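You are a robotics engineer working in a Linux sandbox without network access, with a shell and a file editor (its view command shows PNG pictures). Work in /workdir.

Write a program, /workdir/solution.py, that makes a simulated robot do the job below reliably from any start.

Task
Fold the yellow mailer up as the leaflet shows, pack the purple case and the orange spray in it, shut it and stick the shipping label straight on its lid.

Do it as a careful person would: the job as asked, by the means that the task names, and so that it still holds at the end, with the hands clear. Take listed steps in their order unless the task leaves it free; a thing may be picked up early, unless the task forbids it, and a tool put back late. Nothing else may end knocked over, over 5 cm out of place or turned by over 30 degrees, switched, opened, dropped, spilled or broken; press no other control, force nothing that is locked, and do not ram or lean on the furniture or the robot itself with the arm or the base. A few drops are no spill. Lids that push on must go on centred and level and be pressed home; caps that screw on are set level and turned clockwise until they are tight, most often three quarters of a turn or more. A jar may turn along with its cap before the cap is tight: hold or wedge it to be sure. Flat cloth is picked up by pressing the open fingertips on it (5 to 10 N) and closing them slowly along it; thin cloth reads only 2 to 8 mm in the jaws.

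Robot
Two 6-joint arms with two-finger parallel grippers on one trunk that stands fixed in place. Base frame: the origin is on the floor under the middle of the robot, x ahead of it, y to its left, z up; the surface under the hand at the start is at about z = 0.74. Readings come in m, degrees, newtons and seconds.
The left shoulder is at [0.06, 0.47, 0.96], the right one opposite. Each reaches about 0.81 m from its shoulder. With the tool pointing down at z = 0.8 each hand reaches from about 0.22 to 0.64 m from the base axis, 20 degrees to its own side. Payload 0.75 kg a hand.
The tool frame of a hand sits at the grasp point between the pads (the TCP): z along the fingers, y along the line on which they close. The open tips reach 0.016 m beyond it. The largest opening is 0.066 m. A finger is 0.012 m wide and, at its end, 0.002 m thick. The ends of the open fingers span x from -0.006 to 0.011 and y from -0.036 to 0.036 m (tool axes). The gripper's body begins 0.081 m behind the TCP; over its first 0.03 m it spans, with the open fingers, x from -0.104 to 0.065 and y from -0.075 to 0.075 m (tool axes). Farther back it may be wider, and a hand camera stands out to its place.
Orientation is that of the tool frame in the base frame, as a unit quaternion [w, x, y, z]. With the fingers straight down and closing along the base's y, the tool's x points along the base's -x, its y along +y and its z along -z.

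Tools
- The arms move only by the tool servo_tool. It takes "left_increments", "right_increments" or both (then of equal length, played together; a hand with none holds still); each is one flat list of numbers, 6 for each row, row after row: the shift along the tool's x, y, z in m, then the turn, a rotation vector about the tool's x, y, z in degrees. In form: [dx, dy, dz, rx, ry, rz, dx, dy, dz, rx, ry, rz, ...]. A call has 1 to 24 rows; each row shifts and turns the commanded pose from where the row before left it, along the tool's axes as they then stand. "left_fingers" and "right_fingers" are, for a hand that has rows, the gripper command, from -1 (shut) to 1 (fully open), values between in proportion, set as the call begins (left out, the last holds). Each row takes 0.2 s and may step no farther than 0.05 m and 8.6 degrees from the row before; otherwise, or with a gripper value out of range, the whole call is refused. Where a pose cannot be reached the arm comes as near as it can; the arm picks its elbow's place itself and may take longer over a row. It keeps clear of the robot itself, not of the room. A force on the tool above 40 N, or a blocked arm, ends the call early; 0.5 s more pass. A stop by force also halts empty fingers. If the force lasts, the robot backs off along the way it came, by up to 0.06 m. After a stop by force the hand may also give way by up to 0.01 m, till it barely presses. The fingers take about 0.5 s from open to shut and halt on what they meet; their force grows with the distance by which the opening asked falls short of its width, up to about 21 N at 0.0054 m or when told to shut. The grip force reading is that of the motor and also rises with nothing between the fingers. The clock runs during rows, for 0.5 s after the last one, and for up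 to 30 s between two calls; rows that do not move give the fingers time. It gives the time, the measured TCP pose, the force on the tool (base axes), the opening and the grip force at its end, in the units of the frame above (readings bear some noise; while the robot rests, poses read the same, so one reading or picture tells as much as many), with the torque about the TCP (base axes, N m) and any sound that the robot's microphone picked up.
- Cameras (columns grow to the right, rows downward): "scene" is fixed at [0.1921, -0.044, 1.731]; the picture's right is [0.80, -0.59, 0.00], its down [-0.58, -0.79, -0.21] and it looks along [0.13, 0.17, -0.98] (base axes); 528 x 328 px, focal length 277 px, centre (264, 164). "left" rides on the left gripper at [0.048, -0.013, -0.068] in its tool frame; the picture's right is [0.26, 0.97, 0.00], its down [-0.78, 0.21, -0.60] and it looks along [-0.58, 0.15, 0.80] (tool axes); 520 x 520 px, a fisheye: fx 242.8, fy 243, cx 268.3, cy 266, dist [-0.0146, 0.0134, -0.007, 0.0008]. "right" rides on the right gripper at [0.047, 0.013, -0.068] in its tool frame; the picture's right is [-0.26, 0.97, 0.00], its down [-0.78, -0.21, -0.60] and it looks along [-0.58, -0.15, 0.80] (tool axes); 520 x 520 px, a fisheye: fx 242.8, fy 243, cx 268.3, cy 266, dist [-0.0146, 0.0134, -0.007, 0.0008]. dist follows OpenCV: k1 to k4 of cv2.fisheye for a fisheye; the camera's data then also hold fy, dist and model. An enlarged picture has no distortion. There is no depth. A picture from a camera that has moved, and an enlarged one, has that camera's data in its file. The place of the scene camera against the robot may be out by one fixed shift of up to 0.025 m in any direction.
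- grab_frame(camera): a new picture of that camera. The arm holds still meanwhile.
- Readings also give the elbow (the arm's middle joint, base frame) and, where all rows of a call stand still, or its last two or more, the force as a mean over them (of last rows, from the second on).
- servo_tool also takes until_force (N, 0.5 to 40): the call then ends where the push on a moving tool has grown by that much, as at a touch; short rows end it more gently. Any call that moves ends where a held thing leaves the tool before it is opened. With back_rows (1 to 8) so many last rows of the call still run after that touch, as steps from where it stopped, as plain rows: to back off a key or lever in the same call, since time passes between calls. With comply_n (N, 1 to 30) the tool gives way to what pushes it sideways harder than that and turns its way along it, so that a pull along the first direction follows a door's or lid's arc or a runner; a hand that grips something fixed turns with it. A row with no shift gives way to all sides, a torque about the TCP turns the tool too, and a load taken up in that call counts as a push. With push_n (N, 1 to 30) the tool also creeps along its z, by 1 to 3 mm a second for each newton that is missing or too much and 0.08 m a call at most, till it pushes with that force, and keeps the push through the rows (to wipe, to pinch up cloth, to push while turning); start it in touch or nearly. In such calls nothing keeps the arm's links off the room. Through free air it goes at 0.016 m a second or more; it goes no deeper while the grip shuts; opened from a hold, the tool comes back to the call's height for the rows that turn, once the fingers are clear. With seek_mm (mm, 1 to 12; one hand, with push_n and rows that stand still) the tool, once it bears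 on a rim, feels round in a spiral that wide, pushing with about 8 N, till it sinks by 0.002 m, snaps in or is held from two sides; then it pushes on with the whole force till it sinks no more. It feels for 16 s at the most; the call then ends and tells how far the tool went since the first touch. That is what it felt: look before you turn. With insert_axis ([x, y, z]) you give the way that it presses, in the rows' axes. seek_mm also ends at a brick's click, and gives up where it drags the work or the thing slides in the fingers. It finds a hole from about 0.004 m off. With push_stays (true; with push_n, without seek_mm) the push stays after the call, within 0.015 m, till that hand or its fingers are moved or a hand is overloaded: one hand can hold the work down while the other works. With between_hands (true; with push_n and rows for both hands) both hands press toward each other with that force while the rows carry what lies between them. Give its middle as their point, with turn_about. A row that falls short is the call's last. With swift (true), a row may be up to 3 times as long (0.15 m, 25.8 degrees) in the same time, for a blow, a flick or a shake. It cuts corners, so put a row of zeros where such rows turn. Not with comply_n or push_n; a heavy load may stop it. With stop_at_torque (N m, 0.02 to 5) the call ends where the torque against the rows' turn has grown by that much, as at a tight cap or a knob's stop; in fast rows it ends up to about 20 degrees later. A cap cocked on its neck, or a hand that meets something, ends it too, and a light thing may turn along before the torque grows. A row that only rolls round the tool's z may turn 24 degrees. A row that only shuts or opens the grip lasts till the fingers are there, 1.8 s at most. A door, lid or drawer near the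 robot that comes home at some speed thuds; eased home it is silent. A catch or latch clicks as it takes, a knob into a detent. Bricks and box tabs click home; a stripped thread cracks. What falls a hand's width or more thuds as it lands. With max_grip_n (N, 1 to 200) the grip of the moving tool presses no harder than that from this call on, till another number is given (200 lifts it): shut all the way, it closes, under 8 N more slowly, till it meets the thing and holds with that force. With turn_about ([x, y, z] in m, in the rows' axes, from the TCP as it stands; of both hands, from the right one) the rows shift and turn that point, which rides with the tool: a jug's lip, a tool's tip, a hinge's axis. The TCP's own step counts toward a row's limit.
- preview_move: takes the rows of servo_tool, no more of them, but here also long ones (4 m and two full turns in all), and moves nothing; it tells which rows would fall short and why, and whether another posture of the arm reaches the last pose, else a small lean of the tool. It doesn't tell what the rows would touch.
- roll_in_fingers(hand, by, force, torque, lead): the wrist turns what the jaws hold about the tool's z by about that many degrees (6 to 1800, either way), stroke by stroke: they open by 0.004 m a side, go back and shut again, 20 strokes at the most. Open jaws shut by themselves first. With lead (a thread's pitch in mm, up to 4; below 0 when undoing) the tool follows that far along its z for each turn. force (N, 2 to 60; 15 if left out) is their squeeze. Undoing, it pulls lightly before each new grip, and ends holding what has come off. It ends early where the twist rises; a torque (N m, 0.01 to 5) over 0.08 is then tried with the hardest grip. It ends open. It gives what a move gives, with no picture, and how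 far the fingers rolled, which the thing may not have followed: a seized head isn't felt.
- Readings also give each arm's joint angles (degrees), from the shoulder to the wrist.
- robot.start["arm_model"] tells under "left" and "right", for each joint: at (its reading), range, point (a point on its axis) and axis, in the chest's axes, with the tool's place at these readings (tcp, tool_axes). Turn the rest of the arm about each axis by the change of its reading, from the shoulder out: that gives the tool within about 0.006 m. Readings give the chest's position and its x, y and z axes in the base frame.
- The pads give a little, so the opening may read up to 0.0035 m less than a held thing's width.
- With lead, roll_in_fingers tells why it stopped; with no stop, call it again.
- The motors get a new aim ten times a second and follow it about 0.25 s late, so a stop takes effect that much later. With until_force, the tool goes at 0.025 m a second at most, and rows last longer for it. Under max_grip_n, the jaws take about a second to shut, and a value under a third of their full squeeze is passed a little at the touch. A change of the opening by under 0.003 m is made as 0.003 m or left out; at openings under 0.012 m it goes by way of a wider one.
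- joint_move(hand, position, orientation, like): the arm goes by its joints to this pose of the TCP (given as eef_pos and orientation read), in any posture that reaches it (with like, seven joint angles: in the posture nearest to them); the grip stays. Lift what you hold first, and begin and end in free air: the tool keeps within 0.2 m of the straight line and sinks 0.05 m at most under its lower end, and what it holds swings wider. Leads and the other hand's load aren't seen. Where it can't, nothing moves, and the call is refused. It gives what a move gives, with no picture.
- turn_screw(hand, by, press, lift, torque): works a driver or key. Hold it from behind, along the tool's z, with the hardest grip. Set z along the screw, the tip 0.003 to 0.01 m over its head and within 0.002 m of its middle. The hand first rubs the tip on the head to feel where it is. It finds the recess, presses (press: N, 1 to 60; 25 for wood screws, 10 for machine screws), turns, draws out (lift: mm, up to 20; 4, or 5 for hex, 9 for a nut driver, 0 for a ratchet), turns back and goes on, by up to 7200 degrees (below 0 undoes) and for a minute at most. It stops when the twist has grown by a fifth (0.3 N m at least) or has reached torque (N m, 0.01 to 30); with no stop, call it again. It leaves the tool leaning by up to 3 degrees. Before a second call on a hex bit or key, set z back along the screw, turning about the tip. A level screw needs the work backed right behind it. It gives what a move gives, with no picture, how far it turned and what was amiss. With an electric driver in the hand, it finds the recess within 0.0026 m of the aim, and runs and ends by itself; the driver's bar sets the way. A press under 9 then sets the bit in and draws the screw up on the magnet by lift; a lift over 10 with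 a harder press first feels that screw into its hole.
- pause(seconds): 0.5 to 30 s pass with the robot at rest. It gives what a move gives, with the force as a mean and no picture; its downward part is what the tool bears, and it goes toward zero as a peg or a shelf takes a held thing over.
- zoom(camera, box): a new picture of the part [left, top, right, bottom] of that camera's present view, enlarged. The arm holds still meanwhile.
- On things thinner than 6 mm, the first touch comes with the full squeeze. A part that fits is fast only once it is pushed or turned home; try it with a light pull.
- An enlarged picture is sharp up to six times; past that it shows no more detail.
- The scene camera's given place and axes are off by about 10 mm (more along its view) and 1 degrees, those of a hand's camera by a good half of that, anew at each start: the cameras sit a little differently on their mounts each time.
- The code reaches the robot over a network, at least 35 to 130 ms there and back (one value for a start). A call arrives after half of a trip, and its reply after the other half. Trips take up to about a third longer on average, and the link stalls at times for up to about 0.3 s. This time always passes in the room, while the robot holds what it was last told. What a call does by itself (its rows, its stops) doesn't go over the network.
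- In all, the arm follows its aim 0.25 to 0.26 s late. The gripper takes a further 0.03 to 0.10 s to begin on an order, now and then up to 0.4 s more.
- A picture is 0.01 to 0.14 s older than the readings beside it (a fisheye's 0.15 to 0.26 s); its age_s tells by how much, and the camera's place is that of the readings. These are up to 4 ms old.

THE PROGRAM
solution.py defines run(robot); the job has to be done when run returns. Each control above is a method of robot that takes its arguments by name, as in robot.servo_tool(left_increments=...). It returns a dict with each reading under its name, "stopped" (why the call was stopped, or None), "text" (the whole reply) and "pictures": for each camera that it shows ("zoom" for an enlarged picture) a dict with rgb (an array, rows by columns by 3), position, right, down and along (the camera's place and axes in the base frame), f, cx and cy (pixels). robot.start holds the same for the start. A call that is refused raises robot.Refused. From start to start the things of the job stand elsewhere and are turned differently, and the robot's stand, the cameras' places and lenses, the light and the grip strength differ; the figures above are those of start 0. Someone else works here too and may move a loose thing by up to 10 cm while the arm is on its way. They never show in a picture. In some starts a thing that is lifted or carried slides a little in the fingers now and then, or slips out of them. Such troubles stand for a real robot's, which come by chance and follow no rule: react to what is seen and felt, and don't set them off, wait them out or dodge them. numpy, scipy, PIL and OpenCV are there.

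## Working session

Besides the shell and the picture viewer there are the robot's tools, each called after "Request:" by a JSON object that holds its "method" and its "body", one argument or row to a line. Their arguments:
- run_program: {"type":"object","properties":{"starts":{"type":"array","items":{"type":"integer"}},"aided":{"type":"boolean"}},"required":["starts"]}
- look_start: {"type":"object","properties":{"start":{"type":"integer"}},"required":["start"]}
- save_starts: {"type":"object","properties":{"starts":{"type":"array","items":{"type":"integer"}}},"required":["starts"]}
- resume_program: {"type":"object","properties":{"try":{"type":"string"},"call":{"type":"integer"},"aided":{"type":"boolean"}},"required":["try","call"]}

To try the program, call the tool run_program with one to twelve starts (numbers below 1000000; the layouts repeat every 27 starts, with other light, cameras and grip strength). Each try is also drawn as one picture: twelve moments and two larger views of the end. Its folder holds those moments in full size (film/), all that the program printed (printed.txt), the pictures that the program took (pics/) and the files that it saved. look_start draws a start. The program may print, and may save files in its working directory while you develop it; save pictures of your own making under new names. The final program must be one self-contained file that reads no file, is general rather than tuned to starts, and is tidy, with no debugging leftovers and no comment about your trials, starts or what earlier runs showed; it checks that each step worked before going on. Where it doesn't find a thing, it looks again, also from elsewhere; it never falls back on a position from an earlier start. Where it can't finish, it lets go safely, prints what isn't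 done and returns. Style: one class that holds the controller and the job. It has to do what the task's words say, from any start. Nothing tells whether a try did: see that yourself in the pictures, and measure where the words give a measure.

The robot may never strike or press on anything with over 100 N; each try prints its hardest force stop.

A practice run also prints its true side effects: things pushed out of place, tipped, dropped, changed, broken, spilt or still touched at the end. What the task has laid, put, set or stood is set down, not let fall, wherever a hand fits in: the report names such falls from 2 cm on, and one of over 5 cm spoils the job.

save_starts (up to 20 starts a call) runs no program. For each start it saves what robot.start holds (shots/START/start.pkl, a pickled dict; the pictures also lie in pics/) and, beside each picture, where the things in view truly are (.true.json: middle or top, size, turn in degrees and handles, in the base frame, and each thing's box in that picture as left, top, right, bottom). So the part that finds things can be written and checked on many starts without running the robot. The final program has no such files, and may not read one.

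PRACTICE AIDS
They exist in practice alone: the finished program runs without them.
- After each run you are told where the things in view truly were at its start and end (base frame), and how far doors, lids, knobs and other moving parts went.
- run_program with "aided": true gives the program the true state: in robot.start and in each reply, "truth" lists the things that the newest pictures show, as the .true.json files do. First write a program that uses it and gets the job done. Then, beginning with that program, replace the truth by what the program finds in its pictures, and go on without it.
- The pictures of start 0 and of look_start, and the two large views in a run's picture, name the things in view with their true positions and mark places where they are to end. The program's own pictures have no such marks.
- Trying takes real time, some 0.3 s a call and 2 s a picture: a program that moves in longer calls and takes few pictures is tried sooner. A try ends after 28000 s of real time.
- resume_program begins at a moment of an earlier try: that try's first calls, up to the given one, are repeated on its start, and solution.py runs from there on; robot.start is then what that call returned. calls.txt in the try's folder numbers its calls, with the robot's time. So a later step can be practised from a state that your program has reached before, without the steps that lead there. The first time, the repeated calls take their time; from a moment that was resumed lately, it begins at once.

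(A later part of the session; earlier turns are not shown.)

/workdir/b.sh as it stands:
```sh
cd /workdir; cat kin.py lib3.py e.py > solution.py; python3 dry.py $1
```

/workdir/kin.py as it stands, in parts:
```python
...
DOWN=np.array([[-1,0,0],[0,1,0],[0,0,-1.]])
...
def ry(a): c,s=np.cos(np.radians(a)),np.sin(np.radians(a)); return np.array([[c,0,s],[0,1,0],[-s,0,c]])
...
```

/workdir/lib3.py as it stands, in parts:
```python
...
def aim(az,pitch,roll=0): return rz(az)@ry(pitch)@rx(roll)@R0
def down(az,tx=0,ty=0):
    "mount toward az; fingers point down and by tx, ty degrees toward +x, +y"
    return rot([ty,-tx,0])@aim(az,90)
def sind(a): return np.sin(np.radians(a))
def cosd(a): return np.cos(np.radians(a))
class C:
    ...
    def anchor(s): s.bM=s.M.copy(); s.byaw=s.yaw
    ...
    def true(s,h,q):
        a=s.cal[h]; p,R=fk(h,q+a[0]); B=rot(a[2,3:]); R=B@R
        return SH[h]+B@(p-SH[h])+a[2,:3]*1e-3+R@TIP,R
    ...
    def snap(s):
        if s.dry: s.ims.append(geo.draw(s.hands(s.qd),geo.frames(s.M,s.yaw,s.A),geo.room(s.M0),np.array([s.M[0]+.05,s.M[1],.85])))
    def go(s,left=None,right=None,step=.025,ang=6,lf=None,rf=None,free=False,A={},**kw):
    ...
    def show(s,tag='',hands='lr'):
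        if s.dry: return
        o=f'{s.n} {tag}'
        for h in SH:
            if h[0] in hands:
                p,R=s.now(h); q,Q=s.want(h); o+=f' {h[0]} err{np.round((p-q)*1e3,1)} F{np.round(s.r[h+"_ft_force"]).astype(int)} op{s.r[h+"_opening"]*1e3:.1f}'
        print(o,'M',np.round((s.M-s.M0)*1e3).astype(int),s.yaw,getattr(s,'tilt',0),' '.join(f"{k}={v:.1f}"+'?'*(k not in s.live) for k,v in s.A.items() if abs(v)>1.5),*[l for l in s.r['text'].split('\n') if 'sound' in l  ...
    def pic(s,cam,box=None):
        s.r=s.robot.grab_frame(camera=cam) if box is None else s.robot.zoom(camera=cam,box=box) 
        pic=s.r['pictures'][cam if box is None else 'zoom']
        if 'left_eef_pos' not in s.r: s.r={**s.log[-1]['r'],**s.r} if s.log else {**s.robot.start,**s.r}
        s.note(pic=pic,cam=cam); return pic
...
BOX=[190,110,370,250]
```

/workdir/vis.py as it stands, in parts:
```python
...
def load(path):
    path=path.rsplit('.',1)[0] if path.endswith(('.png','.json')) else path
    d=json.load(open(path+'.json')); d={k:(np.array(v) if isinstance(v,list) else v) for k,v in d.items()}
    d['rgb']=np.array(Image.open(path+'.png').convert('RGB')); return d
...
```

```bash
cd /workdir && cat lib3.py && cat geo.py
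```

```text
import json, pickle, os, sys
sys.path.insert(0,'/workdir'); import geo
np.set_printoptions(precision=4,suppress=True,linewidth=200)
TIP=np.array([0,0,.017])
def aim(az,pitch,roll=0): return rz(az)@ry(pitch)@rx(roll)@R0
def down(az,tx=0,ty=0):
    "mount toward az; fingers point down and by tx, ty degrees toward +x, +y"
    return rot([ty,-tx,0])@aim(az,90)
def sind(a): return np.sin(np.radians(a))
def cosd(a): return np.cos(np.radians(a))
class C:
    def __init__(s,robot,cal='/workdir/cal0.pkl',resume=None):
        s.robot=robot; s.r=robot.start; s.log=[]; s.n=0; s.cal=pickle.load(open(cal,'rb')); s.dry=type(robot).__name__=='Dry'
        s.qc={h:ik(h,*s.read(h),joints(s.r,h)) for h in SH}; s.op={h:.066 for h in SH}
        s.qd=dict(s.qc); s.dir={h:np.zeros(6) for h in SH}; s.trim={h:(np.array([[.17,0,0,0,0],[.9,.07,-.22,-.14,0],[.38,.03,0,-.1,0],[.2,0,-.3,-.2,0],[.12,.2,.12,-.5,0],[.2,0,.25,0,0]]),np.array([np.diag(np.square(v)) for v in [[.07,0,.07,0,.1],[.2,.03,.25,.04,.1],[.12,.03,.15,.08,.1],[.1,.1,.3,.3,.1],[.08,.1,.12,.2,.1],[.1,0,.3,0,.1]]])) for h in SH}
        s.M0=np.array([.3,.076] if resume else [t for t in s.r['truth'] if t['name']=='yellow mailer'][0]['centre'][:2]); s.M=s.M0.copy(); s.yaw=0; s.A={}; s.ims=[]; s.seen={}; s.bM=s.M.copy(); s.byaw=0; s.things={t['name']:t for t in s.r['truth']}
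        if resume:
            l=[l for l in pickle.load(open(f'/workdir/runs/{resume[0]}/log.pkl','rb')) if l['n']==resume[1]][0]
            s.n=l['n']; s.qc,s.qd,s.dir,s.trim,s.op,s.M,s.yaw,s.A,s.bM,s.byaw,s.things=l['state']
    def state(s): return (dict(s.qc),dict(s.qd),dict(s.dir),dict(s.trim),dict(s.op),s.M,s.yaw,dict(s.A),s.bM,s.byaw,dict(s.things))
    def anchor(s): s.bM=s.M.copy(); s.byaw=s.yaw
    def at(s,P,R,y=0,*k,x=3.5):
        "box millimetres (z over the board) -> waypoint; y = offset of the touching point along the tool's y"
        Z=rz(s.byaw); R=Z@R; return (np.array([*s.bM,.748])+Z@np.array(P,float)*1e-3-R@[x*1e-3,y*1e-3,0],R,*k)
    def read(s,h): return np.array(s.r[h+'_eef_pos']),qmat(s.r[h+'_orientation'])
    def true(s,h,q):
        a=s.cal[h]; p,R=fk(h,q+a[0]); B=rot(a[2,3:]); R=B@R
        return SH[h]+B@(p-SH[h])+a[2,:3]*1e-3+R@TIP,R
    def solve(s,h,p,R,near):
        a=s.cal[h]; B=rot(a[2,3:]); q=ik(h,SH[h]+B.T@(p-R@TIP-a[2,:3]*1e-3-SH[h]),B.T@R,near+a[0])
        if q is None or (q-a[0]<LO+2).any() or (q-a[0]>HI-2).any(): raise RuntimeError(f'unreachable {h} {p} {q}')
        return q-a[0]
    def q(s,h): return ik(h,*s.read(h),joints(s.r,h))
    def now(s,h): return s.true(h,s.q(h))
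    def want(s,h): return s.true(h,s.qd[h])
    def feat(s,h,q,d):
        g=grav(h,q)-[0,6.5,3.6,0,0,0]; return np.c_[d,d*np.where([0,1,1,0,0,0],g,abs(g)),np.ones(6),g,np.ones(6)]
    def lead(s,h,q,d): return (s.feat(h,q,d)*s.trim[h][0]).sum(1)*(not s.dry)
    def learn(s,h,moved):
        W,P=s.trim[h]; W=W.copy(); P=P.copy(); q=s.q(h); F=s.feat(h,q,s.dir[h]); keep=np.exp(-moved/25)
        for j in range(6):
            A=np.diag([1,1,1,1,keep]); W[j]=A@W[j]; P[j]=A@P[j]@A; P[j][4,4]+=(1-keep**2)*.15**2+.03**2
            if abs(s.dir[h][j])<1: continue
            k=P[j]@F[j]/(F[j]@P[j]@F[j]+[.13,.15,.18,.4,.2,.4][j]**2); W[j]+=k*np.clip(s.qc[h][j]-q[j]-F[j]@W[j],-.8,.8); P[j]-=np.outer(k,F[j]@P[j])
        s.trim[h]=(W,P)
    def plan(s,h,way,step,ang):
        p,R=s.want(h); q=s.qd[h]; out=[]
        for el in way:
            if len(el)==3:
                near=q if el[2] is None else np.array([0,0,90,*el[2]]); g=s.solve(h,np.array(el[0],float),el[1],near); q0=q
                path=[fk(h,q0+(g-q0)*t) for t in np.linspace(0,1,21)]
                n=int(np.ceil(20*max(max(np.linalg.norm(a[0]-b[0])/step,np.linalg.norm(rvec(a[1].T@b[1]))/ang) for a,b in zip(path,path[1:]))))
                n=max(n,int(abs(g-q0).max()/10)+1)
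                out+=[q0+(g-q0)*i/n for i in range(1,n+1)]; q=g; p,R=s.true(h,q); continue
            P,Q=el
            P=p if P is None else np.array(P,float); Q=R if Q is None else Q
            w=rvec(R.T@Q); n=int(max(1,np.ceil(np.linalg.norm(P-p)/step-1e-6),np.ceil(np.linalg.norm(w)/ang-1e-6)))
            for i in range(1,n+1): q=s.solve(h,p+(P-p)*i/n,R@rot(w*i/n),q); out.append(q)
            p,R=P,Q
        return out
    def hands(s,q): return {h:geo.hand(h,*s.true(h,q[h]),s.op[h],q[h]) for h in SH}
    def check(s,Q,A):
        out={}; n=len(next(iter(Q.values()))); A0=dict(s.A)
        for i in range(n):
            a={**A0,**{k:A0.get(k,0)+(v-A0.get(k,0))*(i+1)/n for k,v in A.items() if k!='dM'}}
            for k,v in geo.clear(s.hands({**s.qd,**{h:v[i] for h,v in Q.items()}}),geo.frames(s.M+np.array(A.get('dM',(0,0)))*1e-3*(i+1)/n,s.yaw,a),geo.room(s.M0),.006,s.things).items(): k=(k[0],k[1].rstrip('+-'),k[2]); out[k]=min(v,out.get(k,1))
        s.A.update(A); s.M=s.M+np.array(s.A.pop('dM',(0,0)))*1e-3; dq={h:np.abs(np.diff([s.qd[h]]+v,axis=0)).max() for h,v in Q.items()}
        print(s.n+1,'J',{h[0]:np.round(v[-1]).astype(int).tolist() for h,v in Q.items()},*[f'dq{h[0]}={v:.0f}' for h,v in dq.items() if v>11],'|',' '.join(f'{k[0]}.{k[1]}/{k[2]}={v*1e3:.0f}' for k,v in out.items() if k not in s.seen or v<s.seen[k]-.002)); s.seen=out
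    def snap(s):
        if s.dry: s.ims.append(geo.draw(s.hands(s.qd),geo.frames(s.M,s.yaw,s.A),geo.room(s.M0),np.array([s.M[0]+.05,s.M[1],.85])))
    def go(s,left=None,right=None,step=.025,ang=6,lf=None,rf=None,free=False,A={},**kw):
        q0=dict(s.qd)
        Q={h:s.plan(h,w,step,ang) for h,w in(('left',left),('right',right)) if w}
        n=max(len(v) for v in Q.values())
        for v in Q.values(): v+=[v[-1]]*(n-len(v))
        for h,f in(('left',lf),('right',rf)):
            if f is not None: s.op[h]=f*1e-3
        if s.dry: s.check(Q,A)
        for i in range(0,n,24):
            a={}
            for h,v in Q.items():
                rows=[]
                for q in v[i:i+24]:
                    s.dir[h]=np.clip(s.dir[h]+(q-s.qd[h])/.15,-1,1); s.qd[h]=q
                    qc=q+s.lead(h,q,s.dir[h]); p,R=fk(h,s.qc[h]); P,W=fk(h,qc); s.qc[h]=qc
                    rows+=[*map(float,R.T@(P-p)),*map(float,rvec(R.T@W))]
                a[h+'_increments']=rows
            if lf is not None: a['left_fingers']=lf/33-1
            if rf is not None: a['right_fingers']=rf/33-1
            s.r=s.robot.servo_tool(**a,**kw); s.note()
            for l in s.r['text'].split('\n'):
                if 'out of reach' in l: print(s.n,l); raise RuntimeError('clipped')
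            if s.r['stopped']: s.show('STOP'); print('STOP',s.r['stopped']); raise RuntimeError('stop')
        for h in Q:
            if free is True or (free and h in free): s.learn(h,abs(s.qd[h]-q0[h]).max())
        s.log[-1]['state']=s.state()
        return s.r
    def note(s,**extra):
        s.n+=1
        if not s.dry:
            s.live=[geo.NAMES.get(t['name'].replace('yellow mailer ','')) for t in s.r.get('truth',[])]
            for t in s.r.get('truth',[]):
                n=t['name'].replace('yellow mailer ','')
                if n in geo.NAMES: s.A[geo.NAMES[n]]=t['now']
                elif n=='yellow mailer': s.M=np.array(t['centre'][:2]); s.yaw=(t['yaw']+180)%180-90; s.tilt=t['tilt']
                s.things[n]=t
            T={geo.NAMES.get(t['name'].replace('yellow mailer ','')):t for t in s.r.get('truth',[])}; Z=rz(s.yaw).T
            def ang(k):
                a=Z@T[k]['axis']*(1 if k[0]=='L' else -1); return np.degrees(np.arctan2(a[2]*(-1 if k[1]=='f' else 1),a[0]))%360
            for k,ks in(('F',('Lfe','Rfe')),('B',('Lbe','Rbe'))):
                for j in ks:
                    if k not in T and j in T: s.A[k]=(ang(j)+90)%360-90; s.live.append(k)
            for j in('Lw','Rw'):
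                if 'B' not in s.live and j in T and 'lid' in T: s.A['B']=(ang(j)-s.A['lid']+90)%360-90; s.live.append('B')
            if 'B' not in s.live and 'lid' in T:
                d=Z@(np.array(T['lid']['centre'])-T['lid']['pivot']); s.A['B']=(np.degrees(np.arctan2(d[2],d[0]))-s.A['lid']+90)%360-90; s.live.append('B')
        s.log.append(dict(n=s.n,state=s.state(),r={k:v for k,v in s.r.items() if k!="pictures"},**extra))
    def show(s,tag='',hands='lr'):
        if s.dry: return
        o=f'{s.n} {tag}'
        for h in SH:
            if h[0] in hands:
                p,R=s.now(h); q,Q=s.want(h); o+=f' {h[0]} err{np.round((p-q)*1e3,1)} F{np.round(s.r[h+"_ft_force"]).astype(int)} op{s.r[h+"_opening"]*1e3:.1f}'
        print(o,'M',np.round((s.M-s.M0)*1e3).astype(int),s.yaw,getattr(s,'tilt',0),' '.join(f"{k}={v:.1f}"+'?'*(k not in s.live) for k,v in s.A.items() if abs(v)>1.5),*[l for l in s.r['text'].split('\n') if 'sound' in l or 'click' in l or 'hear' in l])
    def pic(s,cam,box=None):
        s.r=s.robot.grab_frame(camera=cam) if box is None else s.robot.zoom(camera=cam,box=box) 
        pic=s.r['pictures'][cam if box is None else 'zoom']
        if 'left_eef_pos' not in s.r: s.r={**s.log[-1]['r'],**s.r} if s.log else {**s.robot.start,**s.r}
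        s.note(pic=pic,cam=cam); return pic
    def save(s):
        pickle.dump(s.log,open('log.pkl','wb'))
        if s.ims: geo.cv2.imwrite('/workdir/tmp/a.png',np.vstack(s.ims)[...,::-1])
def run(robot):
    c=C(robot,resume=globals().get('RESUME'))
    try: main(c)
    except RuntimeError as e: print('ERR',e)
    finally: c.save()
BOX=[190,110,370,250]
"offline geometry: articulated blank, grippers, room; clearances and drawing (dev only)"
import numpy as np, cv2
from kin import *
def mir(P,sx,sy): return [(x*sx,y*sy) for x,y in P]
def sym(P): return P+[(x,-y) for x,y in P[::-1]]
EAR=[(62.1,85),(119.9,85),(118.1,115.2),(103.8,140),(66,140),(62.1,135.6)]
WING=[(124.8,77),(125.9,85.9),(129.8,94.6),(136.4,103.7),(146.7,113.7),(160.9,124),(173,131.1),(211.3,131.2),(230.6,77)]
# name: parent, pivot, axis, polygon
PAN={'floor':(None,(0,0),(0,0),sym([(-59,88),(59,88)])),
 'F':('floor',(-59,0),(0,1),sym([(-111.4,.1),(-112.8,5.2),(-116.7,9.2),(-122.1,10.8),(-122.2,85.3),(-59,85.3)])),
 'B':('floor',(59,0),(0,-1),sym([(59,85.3),(122,85.3)])),
 'lid':('B',(122,0),(0,-1),sym([(122,77.8),(237,77.8)])),
 'tuck':('lid',(237,0),(0,-1),sym([(237,72.7),(271.9,72.7),(280.3,71),(287.5,66.2),(292.2,59.1),(293.9,50.7)]))}
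for n,s in(('L',1),('R',-1)):
    PAN[n+'fe']=('F',(0,85*s),(s,0),mir(EAR,-1,s)); PAN[n+'be']=('B',(0,85*s),(s,0),mir(EAR,1,s)); PAN[n+'w']=('lid',(0,77*s),(s,0),mir(WING,1,s))
    PAN[n+'o']=('floor',(0,88*s),(s,0),mir([(-60.7,88),(60.7,88),(60.7,151),(-60.7,151)],1,s))
    PAN[n+'t']=(n+'o',(0,151*s),(s,0),mir([(-56.4,151),(56.4,151),(56.4,158),(-56.4,158)],1,s))
    PAN[n+'i']=(n+'t',(0,158*s),(s,0),mir([(-56.4,158),(56.4,158),(53.4,219.3),(43.5,219.3),(40.5,222.2),(21.5,222.2),(18.5,219.3),(-18.5,219.3),(-21.5,222.2),(-40.5,222.2),(-43.5,219.3),(-53.4,219.3)],1,s))
NAMES={'front wall':'F','back wall':'B','lid':'lid','tuck flap':'tuck'}
for n,s in(('L','left '),('R','right ')): NAMES.update({s+'front ear':n+'fe',s+'back ear':n+'be',s+'lid wing':n+'w',s+'outer wall':n+'o',s+'wall top':n+'t',s+'inner wall':n+'i'})
def frames(M,yaw,A):
    "flat coordinates (m, z=0 mid card) -> world"
    R=rz(yaw); t=np.array([M[0],M[1],.7495])
    for k,ax,pv in(('pitch',(0,-1,0),(-.059,0,0)),('rollL',(-1,0,0),(0,.088,0)),('rollR',(1,0,0),(0,-.088,0))):
        Q=rot(np.array(ax)*A.get(k,0)); t=t+R@(pv-Q@pv); R=R@Q
    T={'floor':(R,t)}
    for n,(par,pv,ax,_) in PAN.items():
        if par:
            R,t=T[par]; Q=rot(np.array([*ax,0])*A.get(n,0)); p=np.array([*pv,0])*1e-3; T[n]=(R@Q,t+R@(p-Q@p))
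    return T
def polysdf(P,G):
    P=np.array(P,float)*1e-3; a=P[None]; b=np.roll(P,-1,0)[None]; g=G[:,None,:2]; e=b-a
    t=np.clip(((g-a)*e).sum(-1)/(e*e).sum(-1),0,1); d=np.linalg.norm(g-a-e*t[...,None],axis=-1).min(1)
    cr=((a[...,1]>g[...,1])!=(b[...,1]>g[...,1]))&(g[...,0]<a[...,0]+(g[...,1]-a[...,1])*e[...,0]/np.where(e[...,1]==0,1e-9,e[...,1]))
    d=np.where(cr.sum(1)%2,-d,d); z=abs(G[:,2])-.0015
    return np.minimum(np.maximum(d,z),0)+np.hypot(np.maximum(d,0),np.maximum(z,0))
def boxsdf(lo,hi,G):
    d=np.maximum(np.array(lo)-G,G-np.array(hi)); return np.minimum(d.max(1),0)+np.linalg.norm(np.maximum(d,0),axis=1)
SEC=[(0,-2,9,0,2),(-8,-5,10.5,0,4.5),(-50,-20.5,18,4.4,23),(-68,-27,27,6,25),(-90,-27,27,7,26)]
def ring(x0,x1,y0,y1,z,st):
    nx,ny=int((x1-x0)/st)+2,int((y1-y0)/st)+2
    return [(x,y,z) for x in np.linspace(x0,x1,nx) for y in(y0,y1)]+[(x,y,z) for y in np.linspace(y0,y1,ny) for x in(x0,x1)]
S_=np.array(SEC[::-1],float)
FING=np.array([p for z in[*np.arange(0,-90,-2.)] for p in ring(*[np.interp(z,S_[:,0],S_[:,k]) for k in(1,2,3,4)],z,4 if z>-20 else 9)])*1e-3
def blocks(h): 
    c=-13 if h=='left' else 13
    return {'rail':((-19,-76,-117),(19,76,-88)),'cam':((36,c-14,-112),(65,c+14,-84)),'mount':((-116,-24,-158),(-40,24,-108)),'body':((-40,-38,-150),(38,38,-100)),'wrist':((-33,-33,-250),(33,33,-150))}
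def surf(lo,hi,st=8):
    g=np.stack(np.meshgrid(*[np.linspace(a,b,int((b-a)/st)+2) for a,b in zip(lo,hi)],indexing='ij'),-1).reshape(-1,3)
    return g[((g==lo)|(g==hi)).any(1)]*1e-3
BODY={h:{k:surf(*v) for k,v in blocks(h).items()} for h in SH}
def hand(h,p,R,op,q=None):
    P={'f+':FING+[0,op/2,0],'f-':(FING+[0,op/2,0])*[1,-1,1],**BODY[h]}; P={k:p+v@R.T for k,v in P.items()}
    if q is not None:
        _,_,e,w=fk(h,q,True); u=(w-e)/.3; n=frame(u,[0,0,1])
        P['arm']=np.array([e+u*t+.035*(n[:,0]*np.cos(a)+n[:,1]*np.sin(a)) for t in np.linspace(0,.3,20) for a in np.arange(0,6.28,.6)])
    return P
def room(M0):
    x,y=M0[:2]
    return {'platform':((-.3,-.62,.775),(.177,.62,.848)),'board':((x-.133,y-.39,.6),(x+.317,y+.39,.748)),'feeder':((x+.094,y-.372,.7),(x+.212,y-.252,.823)),'label':((x+.07,y-.337,.8225),(x+.15,y-.287,.8235)),'table':((.1,-.6,.6),(1,.7,.74)),**{f'leaflet{i}':((x+.35+i*.015,y-.2,.7),(x+.6,y+.22,.745+i*.013)) for i in range(0,8)}}
from scipy.spatial import cKDTree
def clear(H,T,Rm,lim=.012,things={}):
    "H: hand -> parts; returns {(hand,part,obstacle):distance} for all below lim"
    out={}
    for h,P in H.items():
        for k,G in P.items():
            lo,hi=G.min(0)-lim,G.max(0)+lim
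            for n,b in Rm.items():
                if (lo<b[1]).all() and (hi>b[0]).all(): out[h[0],k,n]=boxsdf(*b,G).min()
            for n in('purple case','orange spray'):
                if n in things: t=things[n]; sz=np.array(t['size'])/2; out[h[0],k,n[7:]]=boxsdf(-sz,sz,(G-t['centre'])@rz(t['yaw'])).min()
            for n,(R,t) in T.items():
                L=(G-t)@R; poly=np.array(PAN[n][3])*1e-3; m=(abs(L[:,2])<lim+.002)&(L[:,:2]>poly.min(0)-lim).all(1)&(L[:,:2]<poly.max(0)+lim).all(1)
                if m.any(): out[h[0],k,n]=polysdf(PAN[n][3],L[m]).min()
    if len(H)==2:
        for k,G in H['left'].items():
            for j,Q in H['right'].items():
                if (G.min(0)-.03<Q.max(0)).all() and (G.max(0)+.03>Q.min(0)).all(): out['l',k,'r '+j]=cKDTree(Q).query(G[::2],distance_upper_bound=.03)[0].min()-.012
    return {k:v for k,v in out.items() if v<lim}
def draw(H,T,Rm,c,views=((180,89.9),(0,0),(90,0),(40,30)),size=380,span=.6):
    ims=[]
    for az,el in views:
        W=rz(az)@ry(el); d,r,u=W[:,0],-W[:,1],W[:,2]
        if el>80: r,u=np.array([0,-1,0]),np.array([1,0,0])
        im=np.full((size,size,3),255,np.uint8); px=lambda G:np.round(np.c_[(G-c)@r,-(G-c)@u]*size/span+size/2).astype(np.int32); it=[]
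        for n,(lo,hi) in Rm.items():
            G=np.array([[x,y,z] for x in(lo[0],hi[0]) for y in(lo[1],hi[1]) for z in(max(lo[2],.74),hi[2])]); cv2.polylines(im,[cv2.convexHull(px(G))],True,(90,160,90))
        for n,(R,t) in T.items():
            G=np.c_[np.array(PAN[n][3])*1e-3,np.zeros(len(PAN[n][3]))]@R.T+t; it.append((G.mean(0)@d,px(G),(235,190,50) if R[:,2]@d<0 else (200,140,30)))
        for h,P in H.items():
            for k,G in P.items(): it.append((G.mean(0)@d,cv2.convexHull(px(G)),(120,130,200) if h=='left' else (200,120,120)))
        for _,P,col in sorted(it,key=lambda a:-a[0]):
            o=im.copy(); cv2.fillPoly(o,[P],col); im=cv2.addWeighted(o,.7,im,.3,0); cv2.polylines(im,[P],True,(40,40,40))
        ims.append(im)
    return np.hstack(ims)
```

```bash
cd /workdir && cat kin.py && cat vis.py && cat pv.py
```

```text
import numpy as np
from scipy.spatial.transform import Rotation as Rot
DOWN=np.array([[-1,0,0],[0,1,0],[0,0,-1.]])
R0=np.array([[0,0,1],[0,1,0],[-1,0,0.]])
SH={'left':np.array([.06,.47,.96]),'right':np.array([.06,-.47,.96])}
SG={'left':np.array([-1,1,1,-1,1,-1.]),'right':np.ones(6)}
LO=np.array([-175,-104,2,-175,-105,-175.]);HI=np.array([175,70,178,175,126,175.])
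TOOL=.1997
def rx(a): c,s=np.cos(np.radians(a)),np.sin(np.radians(a)); return np.array([[1,0,0],[0,c,-s],[0,s,c]])
def ry(a): c,s=np.cos(np.radians(a)),np.sin(np.radians(a)); return np.array([[c,0,s],[0,1,0],[-s,0,c]])
def rz(a): c,s=np.cos(np.radians(a)),np.sin(np.radians(a)); return np.array([[c,-s,0],[s,c,0],[0,0,1]])
def rot(v): return Rot.from_rotvec(np.radians(np.asarray(v,float))).as_matrix()
def rvec(R): return np.degrees(Rot.from_matrix(R).as_rotvec())
def qmat(q): return Rot.from_quat([q[1],q[2],q[3],q[0]]).as_matrix()
def frame(z,y):
    z=np.array(z,float);z/=np.linalg.norm(z);y=np.array(y,float);y-=z*(y@z);y/=np.linalg.norm(y)
    return np.c_[np.cross(y,z),y,z]
def fk(h,q,all=False):
    A=rz(q[0])@ry(q[1]); e=SH[h]+A@[.06,0,.3]; B=A@ry(q[2]-90); w=e+B@[.3,0,0]
    R=B@rx(q[3])@ry(q[4])@rx(q[5])@R0; p=w+TOOL*R[:,2]
    return (p,R,e,w) if all else (p,R)
def ik(h,p,R,near=None):
    w=np.asarray(p)-TOOL*R[:,2]-SH[h]; az=np.degrees(np.arctan2(w[1],w[0])); r=np.hypot(w[0],w[1]); d=np.linalg.norm(w)
    a=np.hypot(.06,.3); b=.3; off=np.degrees(np.arctan2(.06,.3))
    if d>a+b-1e-4: return None
    bend=np.degrees(np.arccos((d*d-a*a-b*b)/(2*a*b))); 
    q2=np.degrees(np.arctan2(r,w[2])-np.arccos((a*a+d*d-b*b)/(2*a*d)))-off; q3=bend+off
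    M=(rz(az)@ry(q2+q3-90)).T@R@R0.T
    q5=np.degrees(np.arccos(np.clip(M[0,0],-1,1))); q4=np.degrees(np.arctan2(M[1,0],-M[2,0])); q6=np.degrees(np.arctan2(M[0,1],M[0,2]))
    wr=lambda x:(x+180)%360-180
    s=[np.array([az,q2,q3,q4,q5,q6]),np.array([az,q2,q3,wr(q4+180),-q5,wr(q6+180)])]
    if near is None: return s[0]
    return min(s,key=lambda q:np.abs(q-near).sum())
def joints(r,h): return np.delete(np.array(r[h+'_joint angles'],float),2)*SG[h]
def axes(h,q):
    A=rz(q[0]); B=A@ry(q[1]+q[2]-90); C=B@rx(q[3]); p,R,e,w=fk(h,q,True)
    return np.array([[0,0,1],A[:,1],A[:,1],B[:,0],C[:,1],R[:,2]]),np.array([SH[h],SH[h],e,w,w,w])
def jac(h,q,p):
    ax,pt=axes(h,q); return np.c_[np.cross(ax,p-pt),ax].T
def grav(h,q):
    p,R,e,w=fk(h,q,True); ax,pt=axes(h,q); t=np.zeros(6)
    for m,c,n in[(.8,SH[h]+(e-SH[h])*.68,2),(.73,e+(w-e)*.62,3),(.95,w+R[:,2]*.105-R[:,0]*.013,6)]:
        t[:n]+=(ax[:n]*np.cross(c-pt[:n],[0,0,-9.81*m])).sum(1)
    return t
import numpy as np, json, cv2
from PIL import Image
def load(path):
    path=path.rsplit('.',1)[0] if path.endswith(('.png','.json')) else path
    d=json.load(open(path+'.json')); d={k:(np.array(v) if isinstance(v,list) else v) for k,v in d.items()}
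    d['rgb']=np.array(Image.open(path+'.png').convert('RGB')); return d
def camR(c):
    R=np.c_[c['right'],c['down'],c['along']]; u,_,v=np.linalg.svd(R); return u@v
def proj(c,P,pos=None,R=None):
    R=camR(c) if R is None else R; pos=c['position'] if pos is None else pos
    q=(np.asarray(P,float)-pos)@R
    if c.get('model')=='fisheye':
        r=np.hypot(q[...,0],q[...,1])+1e-12; t=np.arctan2(r,q[...,2]); k=c['dist']
        td=t*(1+k[0]*t**2+k[1]*t**4+k[2]*t**6+k[3]*t**8)
        return np.stack([c['cx']+c['f']*td*q[...,0]/r,c['cy']+c['fy']*td*q[...,1]/r],-1)
    return np.stack([c['cx']+c['f']*q[...,0]/q[...,2],c['cy']+c['f']*q[...,1]/q[...,2]],-1)
def rectify(c,x0,x1,y0,y1,z,res,**k):
    xs=np.arange(x1,x0,-res); ys=np.arange(y1,y0,-res)
    X,Y=np.meshgrid(xs,ys,indexing='ij'); uv=proj(c,np.stack([X,Y,np.full_like(X,z)],-1),**k).astype(np.float32)
    return cv2.remap(c['rgb'],uv[...,0],uv[...,1],cv2.INTER_CUBIC),(uv[...,0]>1)&(uv[...,1]>1)&(uv[...,0]<c['rgb'].shape[1]-2)&(uv[...,1]<c['rgb'].shape[0]-2)
from scipy.optimize import least_squares
from scipy.spatial.transform import Rotation as Rot
from scipy.ndimage import map_coordinates
def rays(c,uv):
    x=(uv[...,0]-c['cx'])/c['f']; y=(uv[...,1]-c['cy'])/c.get('fy',c['f'])
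    if c.get('model')=='fisheye':
        td=np.hypot(x,y)+1e-12; t=td.copy(); k=c['dist']
        for _ in range(5): t=td/(1+k[0]*t**2+k[1]*t**4+k[2]*t**6+k[3]*t**8)
        return np.stack([np.sin(t)*x/td,np.sin(t)*y/td,np.cos(t)],-1)
    d=np.stack([x,y,np.ones_like(x)],-1); return d/np.linalg.norm(d,axis=-1,keepdims=True)
HALF=[(-111.4,0),(-112.8,5.2),(-116.7,9.2),(-122.1,10.8),(-122.2,85.3),(-119.9,85.3),(-118.1,115.2),(-103.8,140),(-66,140),(-62.1,135.6),(-62.1,86),(-59.7,86),(-60.8,95.6),(-60.7,152.3),(-56.4,152.4),(-53.4,219.3),(-43.5,219.3),(-40.5,222.2),(-21.5,222.2),(-18.5,219.3),(18.5,219.3),(21.5,222.2),(40.5,222.2),(43.5,219.3),(53.4,219.3),(56.4,152.4),(60.7,152.3),(60.8,95.6),(59.7,86),(62.1,86),(62.1,135.6),(66,140),(103.8,140),(118.1,115.2),(119.9,85.3),(122.9,85.3),(122.9,77.8),(124.8,77.8),(125.9,85.9),(129.8,94.6),(136.4,103.7),(146.7,113.7),(160.9,124),(173,131.1),(211.3,131.2),(230.6,77.8),(237.7,77.8),(237.7,72.7),(271.9,72.7),(280.3,71),(287.5,66.2),(292.2,59.1),(293.9,50.7)]
OUT=np.array(HALF+[(x,-y) for x,y in HALF[::-1][:-1]])
def sdf():
    k=4; im=np.zeros((600*k,600*k),np.uint8)
    P=lambda q:np.round((np.array(q)[:,::-1]+[300,220])*k*16).astype(np.int32)
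    cv2.fillPoly(im,[P(OUT)],1,shift=4)
    for a in(1,-1):
        for b in(1,-1): cv2.fillPoly(im,[P([(a*18.9,b*79.4),(a*43.3,b*79.4),(a*43.3,b*84.1),(a*18.9,b*84.1)])],0,shift=4)
    d=(cv2.distanceTransform(1-im,cv2.DIST_L2,5)-cv2.distanceTransform(im,cv2.DIST_L2,5))/k
    return lambda G:map_coordinates(d,[(G[:,0]*1e3+220)*k,(G[:,1]*1e3+300)*k],order=1,mode='nearest')*1e-3
SDF=sdf()
def edges(c):
    g=cv2.GaussianBlur(c['rgb'].astype(np.float32),(0,0),.8); R,G,B=g[...,0],g[...,1],g[...,2]
    yel=(R>G*1.03)&(B<.55*G)&(R>70); grn=(G>R*1.15)&(G>B*1.05)&(G>25)
    Y=R-B; gx=cv2.Sobel(Y,cv2.CV_32F,1,0)/8; gy=cv2.Sobel(Y,cv2.CV_32F,0,1)/8; m=np.hypot(gx,gy)
    v,u=np.nonzero(m>8); n=np.c_[gx[v,u],gy[v,u]]/m[v,u,None]; p=np.c_[u,v].astype(float)
    at=lambda I,q,o=1:map_coordinates(I,q[:,::-1].T,order=o,mode='nearest')
    a,b,m0=at(m,p-n),at(m,p+n),m[v,u]
    ok=(m0>=a)&(m0>b)&at(yel,p+3*n,0)&at(grn,p-3*n,0)
    t=.5*(a-b)/(a-2*m0+b-1e-9)
    return (p+n*t[:,None])[ok]
def fitflat(c,M,uv=None):
    uv=edges(c) if uv is None else uv; d=rays(c,uv); R0=camR(c); p0=c['position']
    def res(a):
        R=Rot.from_rotvec(a[:3]).as_matrix()@R0; p=p0+a[3:]*.2; w=d@R.T; t=(.751-p[2])/np.minimum(w[:,2],-.05)
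        return np.r_[SDF(p+w*t[:,None]-M)/t*243*np.sqrt(np.minimum(-w[:,2],1).clip(.05)),a*10]
    a=np.zeros(6)
    for s in(10,4,1.5,.6): r=least_squares(res,a,loss='cauchy',f_scale=s,x_scale=.01,diff_step=None,jac=lambda a:np.stack([(res(a+e)-res(a-e))/2e-3 for e in np.eye(6)*1e-3],1),max_nfev=25); a=r.x
    e=res(a)[:-6]
    return p0+a[3:]*.2,Rot.from_rotvec(a[:3]).as_matrix()@R0,(abs(e)<1).mean(),len(e),np.median(abs(e))
"montage of the pictures in the last run's log: pv.py [run] [cols] [scale] [indices]"
import sys,pickle,glob,numpy as np
from PIL import Image,ImageDraw
run=sorted(glob.glob('runs/*'))[-1] if len(sys.argv)<2 or sys.argv[1]=='-' else glob.glob(f'runs/{sys.argv[1]}_*')[0]
L=[l for l in pickle.load(open(run+'/log.pkl','rb')) if 'pic' in l]
cols=int(sys.argv[2]) if len(sys.argv)>2 else 3; sc=float(sys.argv[3]) if len(sys.argv)>3 else 1
if len(sys.argv)>4: L=eval('[l for i,l in enumerate(L) for n,cam in [(l["n"],l["cam"])] if '+sys.argv[4]+']')
ims=[Image.fromarray(l['pic']['rgb']) for l in L]
w=int(528*sc); rows=[ims[i:i+cols] for i in range(0,len(ims),cols)]; hs=[int(max(i.height for i in r)*sc) for r in rows]
W=Image.new('RGB',(w*cols,sum(hs))); D=ImageDraw.Draw(W)
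for k,(i,l) in enumerate(zip(ims,L)):
    o=((k%cols)*w,sum(hs[:k//cols])); W.paste(i.resize((int(i.width*sc),int(i.height*sc)),Image.LANCZOS),o); D.text((o[0]+3,o[1]+3),str(l['n']),fill=(255,0,0),font_size=16)
W.save('tmp/a.png'); print(run,W.size)
```

View /workdir/start0/pics/000_scene.png

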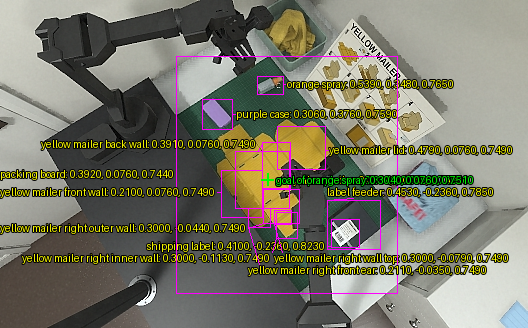

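```bash
cd /workdir && cat dry.py; ls runs | tail -8; ls runs/029_start0; ls tmp | head -80; python3 -c "
import json
d=json.load(open('shots/0/pics/000_scene.true.json')) if __import__('os').path.exists('shots/0/pics/000_scene.true.json') else None
for t in d: print(t)
" | cut -c1-400
```

```text
"dry run of solution.py with a perfect stand-in robot: catches crashes and unreachable poses"
import sys,pickle,numpy as np,os
from kin import *
class Dry:
    class Refused(Exception): pass
    def __init__(s,start): s.start=start; s.r=dict(start); s.q={h:joints(start,h) for h in SH}; s.P={h:(np.array(start[h+'_eef_pos']),qmat(start[h+'_orientation'])) for h in SH}
    def servo_tool(s,**a):
        r=dict(s.r)
        for h in SH:
            p,R=s.P[h]
            for row in np.reshape(a.get(h+'_increments',[]),(-1,6)):
                if np.linalg.norm(row[:3])>.05 or np.linalg.norm(row[3:])>8.6: print('REFUSED',h,row)
                p=p+R@row[:3]; R=R@rot(row[3:]); s.q[h]=ik(h,p,R,s.q[h])
            s.P[h]=(p,R); x=Rot.from_matrix(R).as_quat()
            r[h+'_eef_pos']=list(p); r[h+'_orientation']=[x[3],*x[:3]]; r[h+'_joint angles']=list(np.insert(s.q[h]*SG[h],2,0))
        s.r=r; return r
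    def grab_frame(s,camera): return {**s.r,'pictures':s.pics}
    def zoom(s,camera,box): return {**s.r,'pictures':{'zoom':s.pics[camera]}}
    def pause(s,seconds): return s.r
if __name__=='__main__':
    g={}; exec(open('solution.py').read(),g); st=pickle.load(open(f'shots/{sys.argv[1] if len(sys.argv)>1 else 0}/start.pkl','rb')); pics=st['pictures']
    import json,glob; st['truth']=sum((json.load(open(f))['things'] for f in sorted(glob.glob(f'shots/{sys.argv[1] if len(sys.argv)>1 else 0}/pics/*.true.json'))),[])
    if g.get('RESUME'):
        st=[l for l in pickle.load(open(f"runs/{g['RESUME'][0]}/log.pkl",'rb')) if l['n']==g['RESUME'][1]][0]['r']; st['pictures']=pics
    d=Dry(st); d.pics=pics; os.chdir('tmp'); g['run'](d)
022_start0
023_start0
024_start0
025_start0
026_start0
027_start0
028_start0
029_start0
calls.txt
film
film.png
log.pkl
printed.txt
solution.py
a.png
b.png
blank.png
cal.py
cal2.py
cal3.py
e019.py
fric.py
grip.py
log.pkl
outline.py
sc0.png
sc1.png
sc2.png
time_s
things
```

```bash
cd /workdir && sed -i 's/az=-75/az=-90/g' e.py && sh b.sh 2>&1 | tail -32
```

```text
1 J {'l': [-32, 26, 103, -14, 38, 35], 'r': [42, 35, 94, 47, 26, -65]} | 
3 J {'l': [-32, 32, 104, -16, 31, 37], 'r': [42, 41, 94, 60, 22, -79]} | 
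4 J {'l': [-32, 34, 104, -16, 29, 38], 'r': [42, 43, 93, 63, 21, -82]} | l.f/board=-4 l.f/Lw=1 r.f/board=-4 r.f/Rw=3 l.f/table=4 r.f/table=4
5 J {'l': [-28, 41, 89, -15, 37, 40], 'r': [37, 50, 78, 49, 29, -70]} | r.f/Rw=-1
6 J {'l': [-28, 35, 90, -14, 42, 39], 'r': [37, 44, 81, 44, 31, -65]} | 
7 J {'l': [-15, 53, 63, -62, 46, 0], 'r': [55, 34, 100, 62, 20, -78]} | 
8 J {'l': [-16, 58, 62, -65, 43, 3], 'r': [55, 39, 100, 77, 18, -93]} | 
9 J {'l': [-17, 60, 60, -65, 42, 4], 'r': [55, 41, 99, 84, 18, -101]} | r.f/floor=-1 l.f/board=-0 r.f/board=-9 l.f/table=1 r.f/table=-1
10 J {'l': [-19, 62, 56, -63, 41, 0]} | l.f/tuck=-1
11 J {'l': [-17, 55, 67, -84, 47, 34]} | 
12 J {'l': [-13, 61, 67, -102, 78, 66]} | 
13 J {'l': [-12, 67, 59, -101, 78, 64]} | l.cam/Lw=1
14 J {'l': [-12, 68, 58, -101, 78, 64]} | 
15 J {'r': [55, 35, 100, 66, 19, -82]} | 
ERR unreachable left [0.5975 0.124  0.8504] [-13.2381  66.8743  55.849  -97.6708  79.0353  52.5578]
```

```bash
cd /workdir && sed -n '/^BOX=/,$p' runs/023_start0/solution.py; cat runs/023_start0/printed.txt | cut -c1-220; sed -n '/^BOX=/,$p' runs/022_start0/solution.py | head -40
```

```text
BOX=[190,110,370,250]
RESUME=('019_start0',17)
def main(c):
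    at=c.at; H=aim(80,50,0)
    def arc(a,r=205,y=52,h=33,dx=0): return at((59+dx+r*cosd(a),y,r*sind(a)),ry(-min(a,80,80-(a-110)*.6))@aim(-90,0,-90),h)
    c.go(left=[arc(b) for b in(100,90,80,70,60,50)],step=.02,A=dict(B=50)); c.show('back','l')
    c.go(left=[arc(50,h=12)],step=.02); c.show('back','l')
    c.anchor(); G=aim(90,45,0)
    c.go(right=[at((-35,-55,20),H),at((-26,-130,20),G)],rf=54,step=.015,free=True); c.show('H','r')
    c.go(right=[at((-26,-130,-6),G)],step=.004); c.show('H','r')
    for top in(125,138,147):
        c.go(left=[arc(b) for b in np.linspace(60,top,8)],step=.02,A=dict(B=top-8)); c.show(f'fold {top}','l')
        if top==147: c.snap()
        c.go(left=[arc(b) for b in np.linspace(top,top-50,5)],step=.02,A=dict(B=top-55)); c.show(f'back','l')
        for b in(60,70): c.go(left=[arc(top-b)],step=.02,A=dict(B=top-b)); c.show(f'back','l')
    c.pic('scene',BOX)
18 back l err[-2.4  0.4  0.6] F[-11   2   5] op65.3 M [44  8] -1.0 0 lid=2 B=49
19 back l err[-1.5  0.   0.8] F[-12   3   4] op65.3 M [44  8] -1.0 0 B=44
20 H r err[-0.8  0.9  0.4] F[ 7  8 -7] op54.1 M [43  8] -1.0 0 B=44
21 H r err[ 1.5  4.1 11.2] F[-6 -5 14] op54.1 M [43  8] -1.0 0 B=44
22 fold 125 l err[1.5 0.2 1.9] F[4 0 5] op65.3 M [42  8] -1.0 0 lid=7 B=122
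23 back l err[-0.3 -0.6  0.6] F[-10   2   3] op65.3 M [42  8] -1.0 0 lid=3 B=73
24 back l err[-2.  -0.2  0.4] F[-9  1  4] op65.3 M [42  8] -1.0 0 lid=2 B=64
25 back l err[-1.1 -0.2  1.1] F[-11   2   4] op65.3 M [42  8] -1.0 0 B=55
26 fold 138 l err[2.7 0.2 3.3] F[ 5 -1  5] op65.7 M [42  8] -1.0 0 lid=8 B=134
27 back l err[-1.7 -0.9  1. ] F[-8  3  4] op65.7 M [42  8] -1.0 0 lid=3 B=87
28 back l err[-1.6  0.4  0.5] F[-8  1  4] op65.3 M [42  8] -1.0 0 lid=2 B=77
29 back l err[-1.7  0.5  1.3] F[-11   2   4] op65.3 M [42  8] -1.0 0 B=67
30 fold 147 l err[9.4 0.1 9.4] F[6 0 6] op65.3 M [41  9] -1.0 0 Rbe=-2 lid=14 B=137
31 back l err[ 2.1 -0.3  9.5] F[-9  2  2] op65.7 M [41  9] -1.0 0 lid=3 B=94
32 back l err[2.3 1.2 9.4] F[-8  3  3] op65.3 M [41  9] -1.0 0 lid=2 B=84
33 back l err[ 2.5  1.6 10.3] F[-10   2   4] op65.3 M [41  9] -1.0 0 B=75
BOX=[190,110,370,250]
RESUME=('019_start0',17)
def main(c):
    at=c.at; H=aim(80,50,0)
    def arc(a,r=205,y=52,h=33,dx=0): return at((59+dx+r*cosd(a),y,r*sind(a)),ry(-min(a,80,80-(a-110)*.6))@aim(-90,0,-90),h)
    c.go(left=[arc(b) for b in(100,90,80,70,60,50)],step=.02,A=dict(B=50)); c.show('back','l')
    c.go(left=[arc(50,h=12)],step=.02); c.show('back','l')
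    c.anchor(); G=aim(90,45,0)
    c.go(right=[at((-35,-55,20),H),at((-26,-130,20),G)],rf=54,step=.015,free=True); c.show('H','r')
    c.go(right=[at((-26,-130,-6),G)],step=.004); c.show('H','r')
    for top in(125,138,147):
        c.go(left=[arc(b) for b in np.linspace(60,top,8)],step=.02,A=dict(B=top-8)); c.show(f'fold {top}','l')
        if top==147: c.snap()
        c.go(left=[arc(b) for b in np.linspace(top,top-50,5)],step=.02,A=dict(B=top-55)); c.show(f'back','l')
        for b in(60,70): c.go(left=[arc(top-b)],step=.02,A=dict(B=top-b)); c.show(f'back','l')
    c.pic('scene',BOX)
```

```bash
cd /workdir && python3 -c "
import json,glob,numpy as np
for s in range(27):
    T={t['name']:t for f in sorted(glob.glob(f'shots/{s}/pics/*.true.json')) for t in json.load(open(f))['things']}
    M=np.array(T['yellow mailer']['centre'][:2]); o=f'{s} M {M}'
    for n in('purple case','orange spray'):
        t=T[n]; o+=f\" {n[7:]} {np.round((np.array(t['centre'][:2])-M)*1e3).astype(int)} {t['yaw']:.0f}\"
    print(o)
print(T['orange spray']); print(T['purple case']); print(T['yellow mailer'])
"
```

```text
0 M [0.3   0.076] case [  6 300] -174 spray [239 272] -96
1 M [0.3   0.076] case [ 45 293] 180 spray [231 345] 62
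2 M [0.3   0.076] case [  7 296] -17 spray [241 375] -10
3 M [0.3   0.126] case [112 340] -26 spray [246 384] -14
4 M [0.3   0.076] case [111 311] 146 spray [227 314] -176
5 M [0.3   0.126] case [114 379] 116 spray [239 272] -96
6 M [0.3   0.126] case [186 376] 137 spray [239 273] -96
7 M [0.3   0.076] case [ 60 293] 19 spray [239 272] -96
8 M [0.3   0.176] case [ 31 329] 106 spray [237 295] 31
9 M [0.3   0.076] case [ 51 294] 83 spray [239 272] -96
10 M [0.35  0.126] case [ 66 303] 64 spray [222 359] 80
11 M [0.3   0.126] case [ 16 269] -76 spray [239 272] -96
12 M [0.3   0.076] case [ 26 317] 115 spray [239 273] -96
13 M [0.25  0.076] case [195 380] -8 spray [239 272] -96
14 M [0.3   0.076] case [ 74 332] 171 spray [239 273] -96
15 M [0.3   0.076] case [ 95 357] -93 spray [239 373] 26
16 M [0.3   0.076] case [108 362] -70 spray [237 297] 25
17 M [0.3   0.126] case [ 86 321] -78 spray [239 273] -96
18 M [0.3   0.076] case [167 373] 133 spray [239 272] -96
19 M [0.3   0.076] case [ 63 296] -87 spray [239 272] -96
20 M [0.3   0.076] case [103 374] -135 spray [239 273] -96
21 M [0.25  0.176] case [ 91 326] -169 spray [239 273] -96
22 M [0.297 0.087] case [147 198] 88 spray [222 349] 104
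23 M [0.249 0.081] case [189 376] 78 spray [240 272] -96
24 M [0.25  0.126] case [109 363] 33 spray [239 272] -96
25 M [0.35  0.126] case [ 16 267] -88 spray [239 272] -96
26 M [0.3   0.076] case [ 75 300] -166 spray [239 272] -96
{'name': 'orange spray', 'centre': [0.539, 0.348, 0.765], 'size': [0.049, 0.102, 0.034], 'yaw': -96.0, 'tilt': 0, 'foot_top_z': [0.748, 0.782], 'box': [258, 163, 277, 171]}
{'name': 'purple case', 'centre': [0.375, 0.376, 0.759], 'size': [0.056, 0.112, 0.022], 'yaw': -166.0, 'tilt': 0, 'foot_top_z': [0.748, 0.77]}
{'name': 'yellow mailer', 'centre': [0.3, 0.076, 0.749], 'size': [0.176, 0.118, 0.003], 'yaw': -90.0, 'tilt': 0, 'foot_top_z': [0.748, 0.751], 'box': [224, 194, 260, 218]}
```

```bash
cd /workdir && cat > e.py <<'E'
def push(c):
    at=c.at; L=aim(-60,75,0); Q=aim(70,52,0)
    c.go(left=[at((138,122,60),L,0,(0,30,0),x=9)],right=[((.3,-.15,.98),DOWN),at((138,-122,60),Q,0,(0,0,0),x=9)],rf=0,lf=0,free=True)
    c.go(left=[at((138,122,8),L,x=9)],right=[at((138,-122,8),Q,x=9)],step=.01,free=True)
    c.go(left=[at((138,122,-4),L,x=9)],right=[at((138,-122,-4),Q,x=9)],step=.004)
    c.go(left=[at((201,122,-4),L,x=9)],right=[at((201,-122,-4),Q,x=9)],step=.006,A=dict(dM=(46,0))); c.show("drag")
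    c.go(left=[at((195,124,40),L,x=9)],right=[at((195,-124,40),Q,x=9)],step=.01); c.anchor()
def chain(c,a,r,x0=59,h=33,y=52,dx=0,p=0,az=-90,roll=None): return c.at((x0+dx+r*cosd(a),y,1.5+r*sind(a)),ry(-(a if roll is None else roll))@aim(az,p,-90),h)
def prefold(c):
    at=c.at; H=down(180,0,10); W=aim(-70,40,-90)
    c.go(left=[at((285,100,50),W,33,(-60,40,0))],right=[at((-92,-15,70),H,0,(0,40,-110))],lf=66,free=True)
    c.go(left=[at((285,90,8),W,33)],right=[at((-92,-15,14),H)],step=.015,free=True)
    c.go(left=[at((285,85,-5),W,33)],right=[at((-92,-15,-7),H)],step=.004); c.show(); c.snap()
    c.go(left=[at((285,59,-5),W,33)],step=.005); c.show('in','l')
    c.go(left=[at((285,58,8),W,33),chain(c,8,338,-59,y=56,p=30,az=-80),chain(c,20,322,-59,p=15)],step=.008,A=dict(pitch=15,F=15,B=8)); c.show('lift','l')
    for a in(40,60,78):
        c.go(left=[chain(c,b,322-.1*b,-59,p=max(0,30-b)*1.5,roll=b*1.1) for b in np.linspace(a-15,a,4)],step=.02,A=dict(pitch=a*.76,F=a*.76,B=a*.3,lid=a*.1)); c.show('pre','l')
    c.snap(); c.pic('scene',BOX)
    c.go(left=[chain(c,b,322-.1*b,-59,p=max(0,30-b)*1.5) for b in(70,60,50,40,30,20)],step=.02,A=dict(pitch=15,F=15,B=8,lid=0)); c.show('pre','l')
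    c.go(right=[at((-125,-15,40),H),at((-125,-15,60),H)],step=.01,A=dict(pitch=0,F=28,B=32)); c.show('up')
def back(c):
    at=c.at; G=aim(90,47)
    c.go(right=[at((-26,-128,55),G,0,(60,20,-60))],rf=54,free=True); c.anchor()
    c.go(right=[at((-26,-128,10),G)],step=.01,free=True)
    c.go(right=[at((-26,-128,-7),G)],step=.005); c.show('H'); c.anchor()
    arc=lambda b,h=33,**k: chain(c,b,205,h=h,roll=min(b,100),**k)
    c.go(left=[arc(b) for b in np.linspace(45,158,13)],step=.025,ang=8,A=dict(B=155)); c.show('fold','l'); c.snap()
    c.go(left=[arc(b) for b in np.linspace(150,100,6)],step=.025,ang=8,A=dict(B=98)); c.show('back','l')
    c.go(left=[chain(c,85,205,h=0)],A=dict(B=85)); c.show('back','l')
    c.go(left=[chain(c,85,205,y=150,h=0)]); c.show('free','l')
def main(c):
    push(c); prefold(c); back(c)
E
sh b.sh
```

```text
1 J {'l': [-32, 26, 103, -14, 38, 35], 'r': [42, 35, 94, 47, 26, -65]} | 
3 J {'l': [-32, 32, 104, -16, 31, 37], 'r': [42, 41, 94, 60, 22, -79]} | 
4 J {'l': [-32, 34, 104, -16, 29, 38], 'r': [42, 43, 93, 63, 21, -82]} | l.f/board=-4 l.f/Lw=1 r.f/board=-4 r.f/Rw=3 l.f/table=4 r.f/table=4
5 J {'l': [-28, 41, 89, -15, 37, 40], 'r': [37, 50, 78, 49, 29, -70]} | r.f/Rw=-1
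6 J {'l': [-28, 35, 90, -14, 42, 39], 'r': [37, 44, 81, 44, 31, -65]} | 
7 J {'l': [-15, 53, 63, -62, 46, 0], 'r': [68, 43, 68, 5, 62, -112]} | 
8 J {'l': [-16, 58, 62, -65, 43, 3], 'r': [68, 48, 69, 5, 55, -113]} | 
9 J {'l': [-17, 60, 60, -65, 42, 4], 'r': [68, 50, 69, 6, 53, -113]} | l.f/board=-0 r.f/F=-1 l.f/table=1 r.f/board=-7 r.mount/platform=-5 r.f/table=1
10 J {'l': [-19, 62, 56, -63, 41, 0]} | l.f/tuck=-1
11 J {'l': [-14, 50, 73, -92, 64, 51]} | 
12 J {'l': [-14, 37, 91, -103, 77, 83]} | 
13 J {'l': [-18, 17, 113, -106, 75, 107]} | 
14 J {'l': [-24, 0, 131, -111, 70, 130]} | 
16 J {'l': [-15, 50, 74, -92, 64, 52]} | 
17 J {'r': [71, 42, 72, 5, 58, -109]} | 
18 J {'r': [45, 27, 114, 82, 31, -113]} | 
19 J {'r': [46, 34, 113, 93, 30, -127]} | r.f/Ro=3
20 J {'r': [46, 37, 113, 98, 31, -132]} | r.f/board=-11 r.f/Rfe=1 r.f/Ro=-1 r.f/table=-3 r.f/Rt=1 r.f/Ri=5
ERR unreachable left [0.2835 0.128  0.9314] [ -28.9001   20.2045  141.6589 -117.9069   81.7265  175.0801]
```

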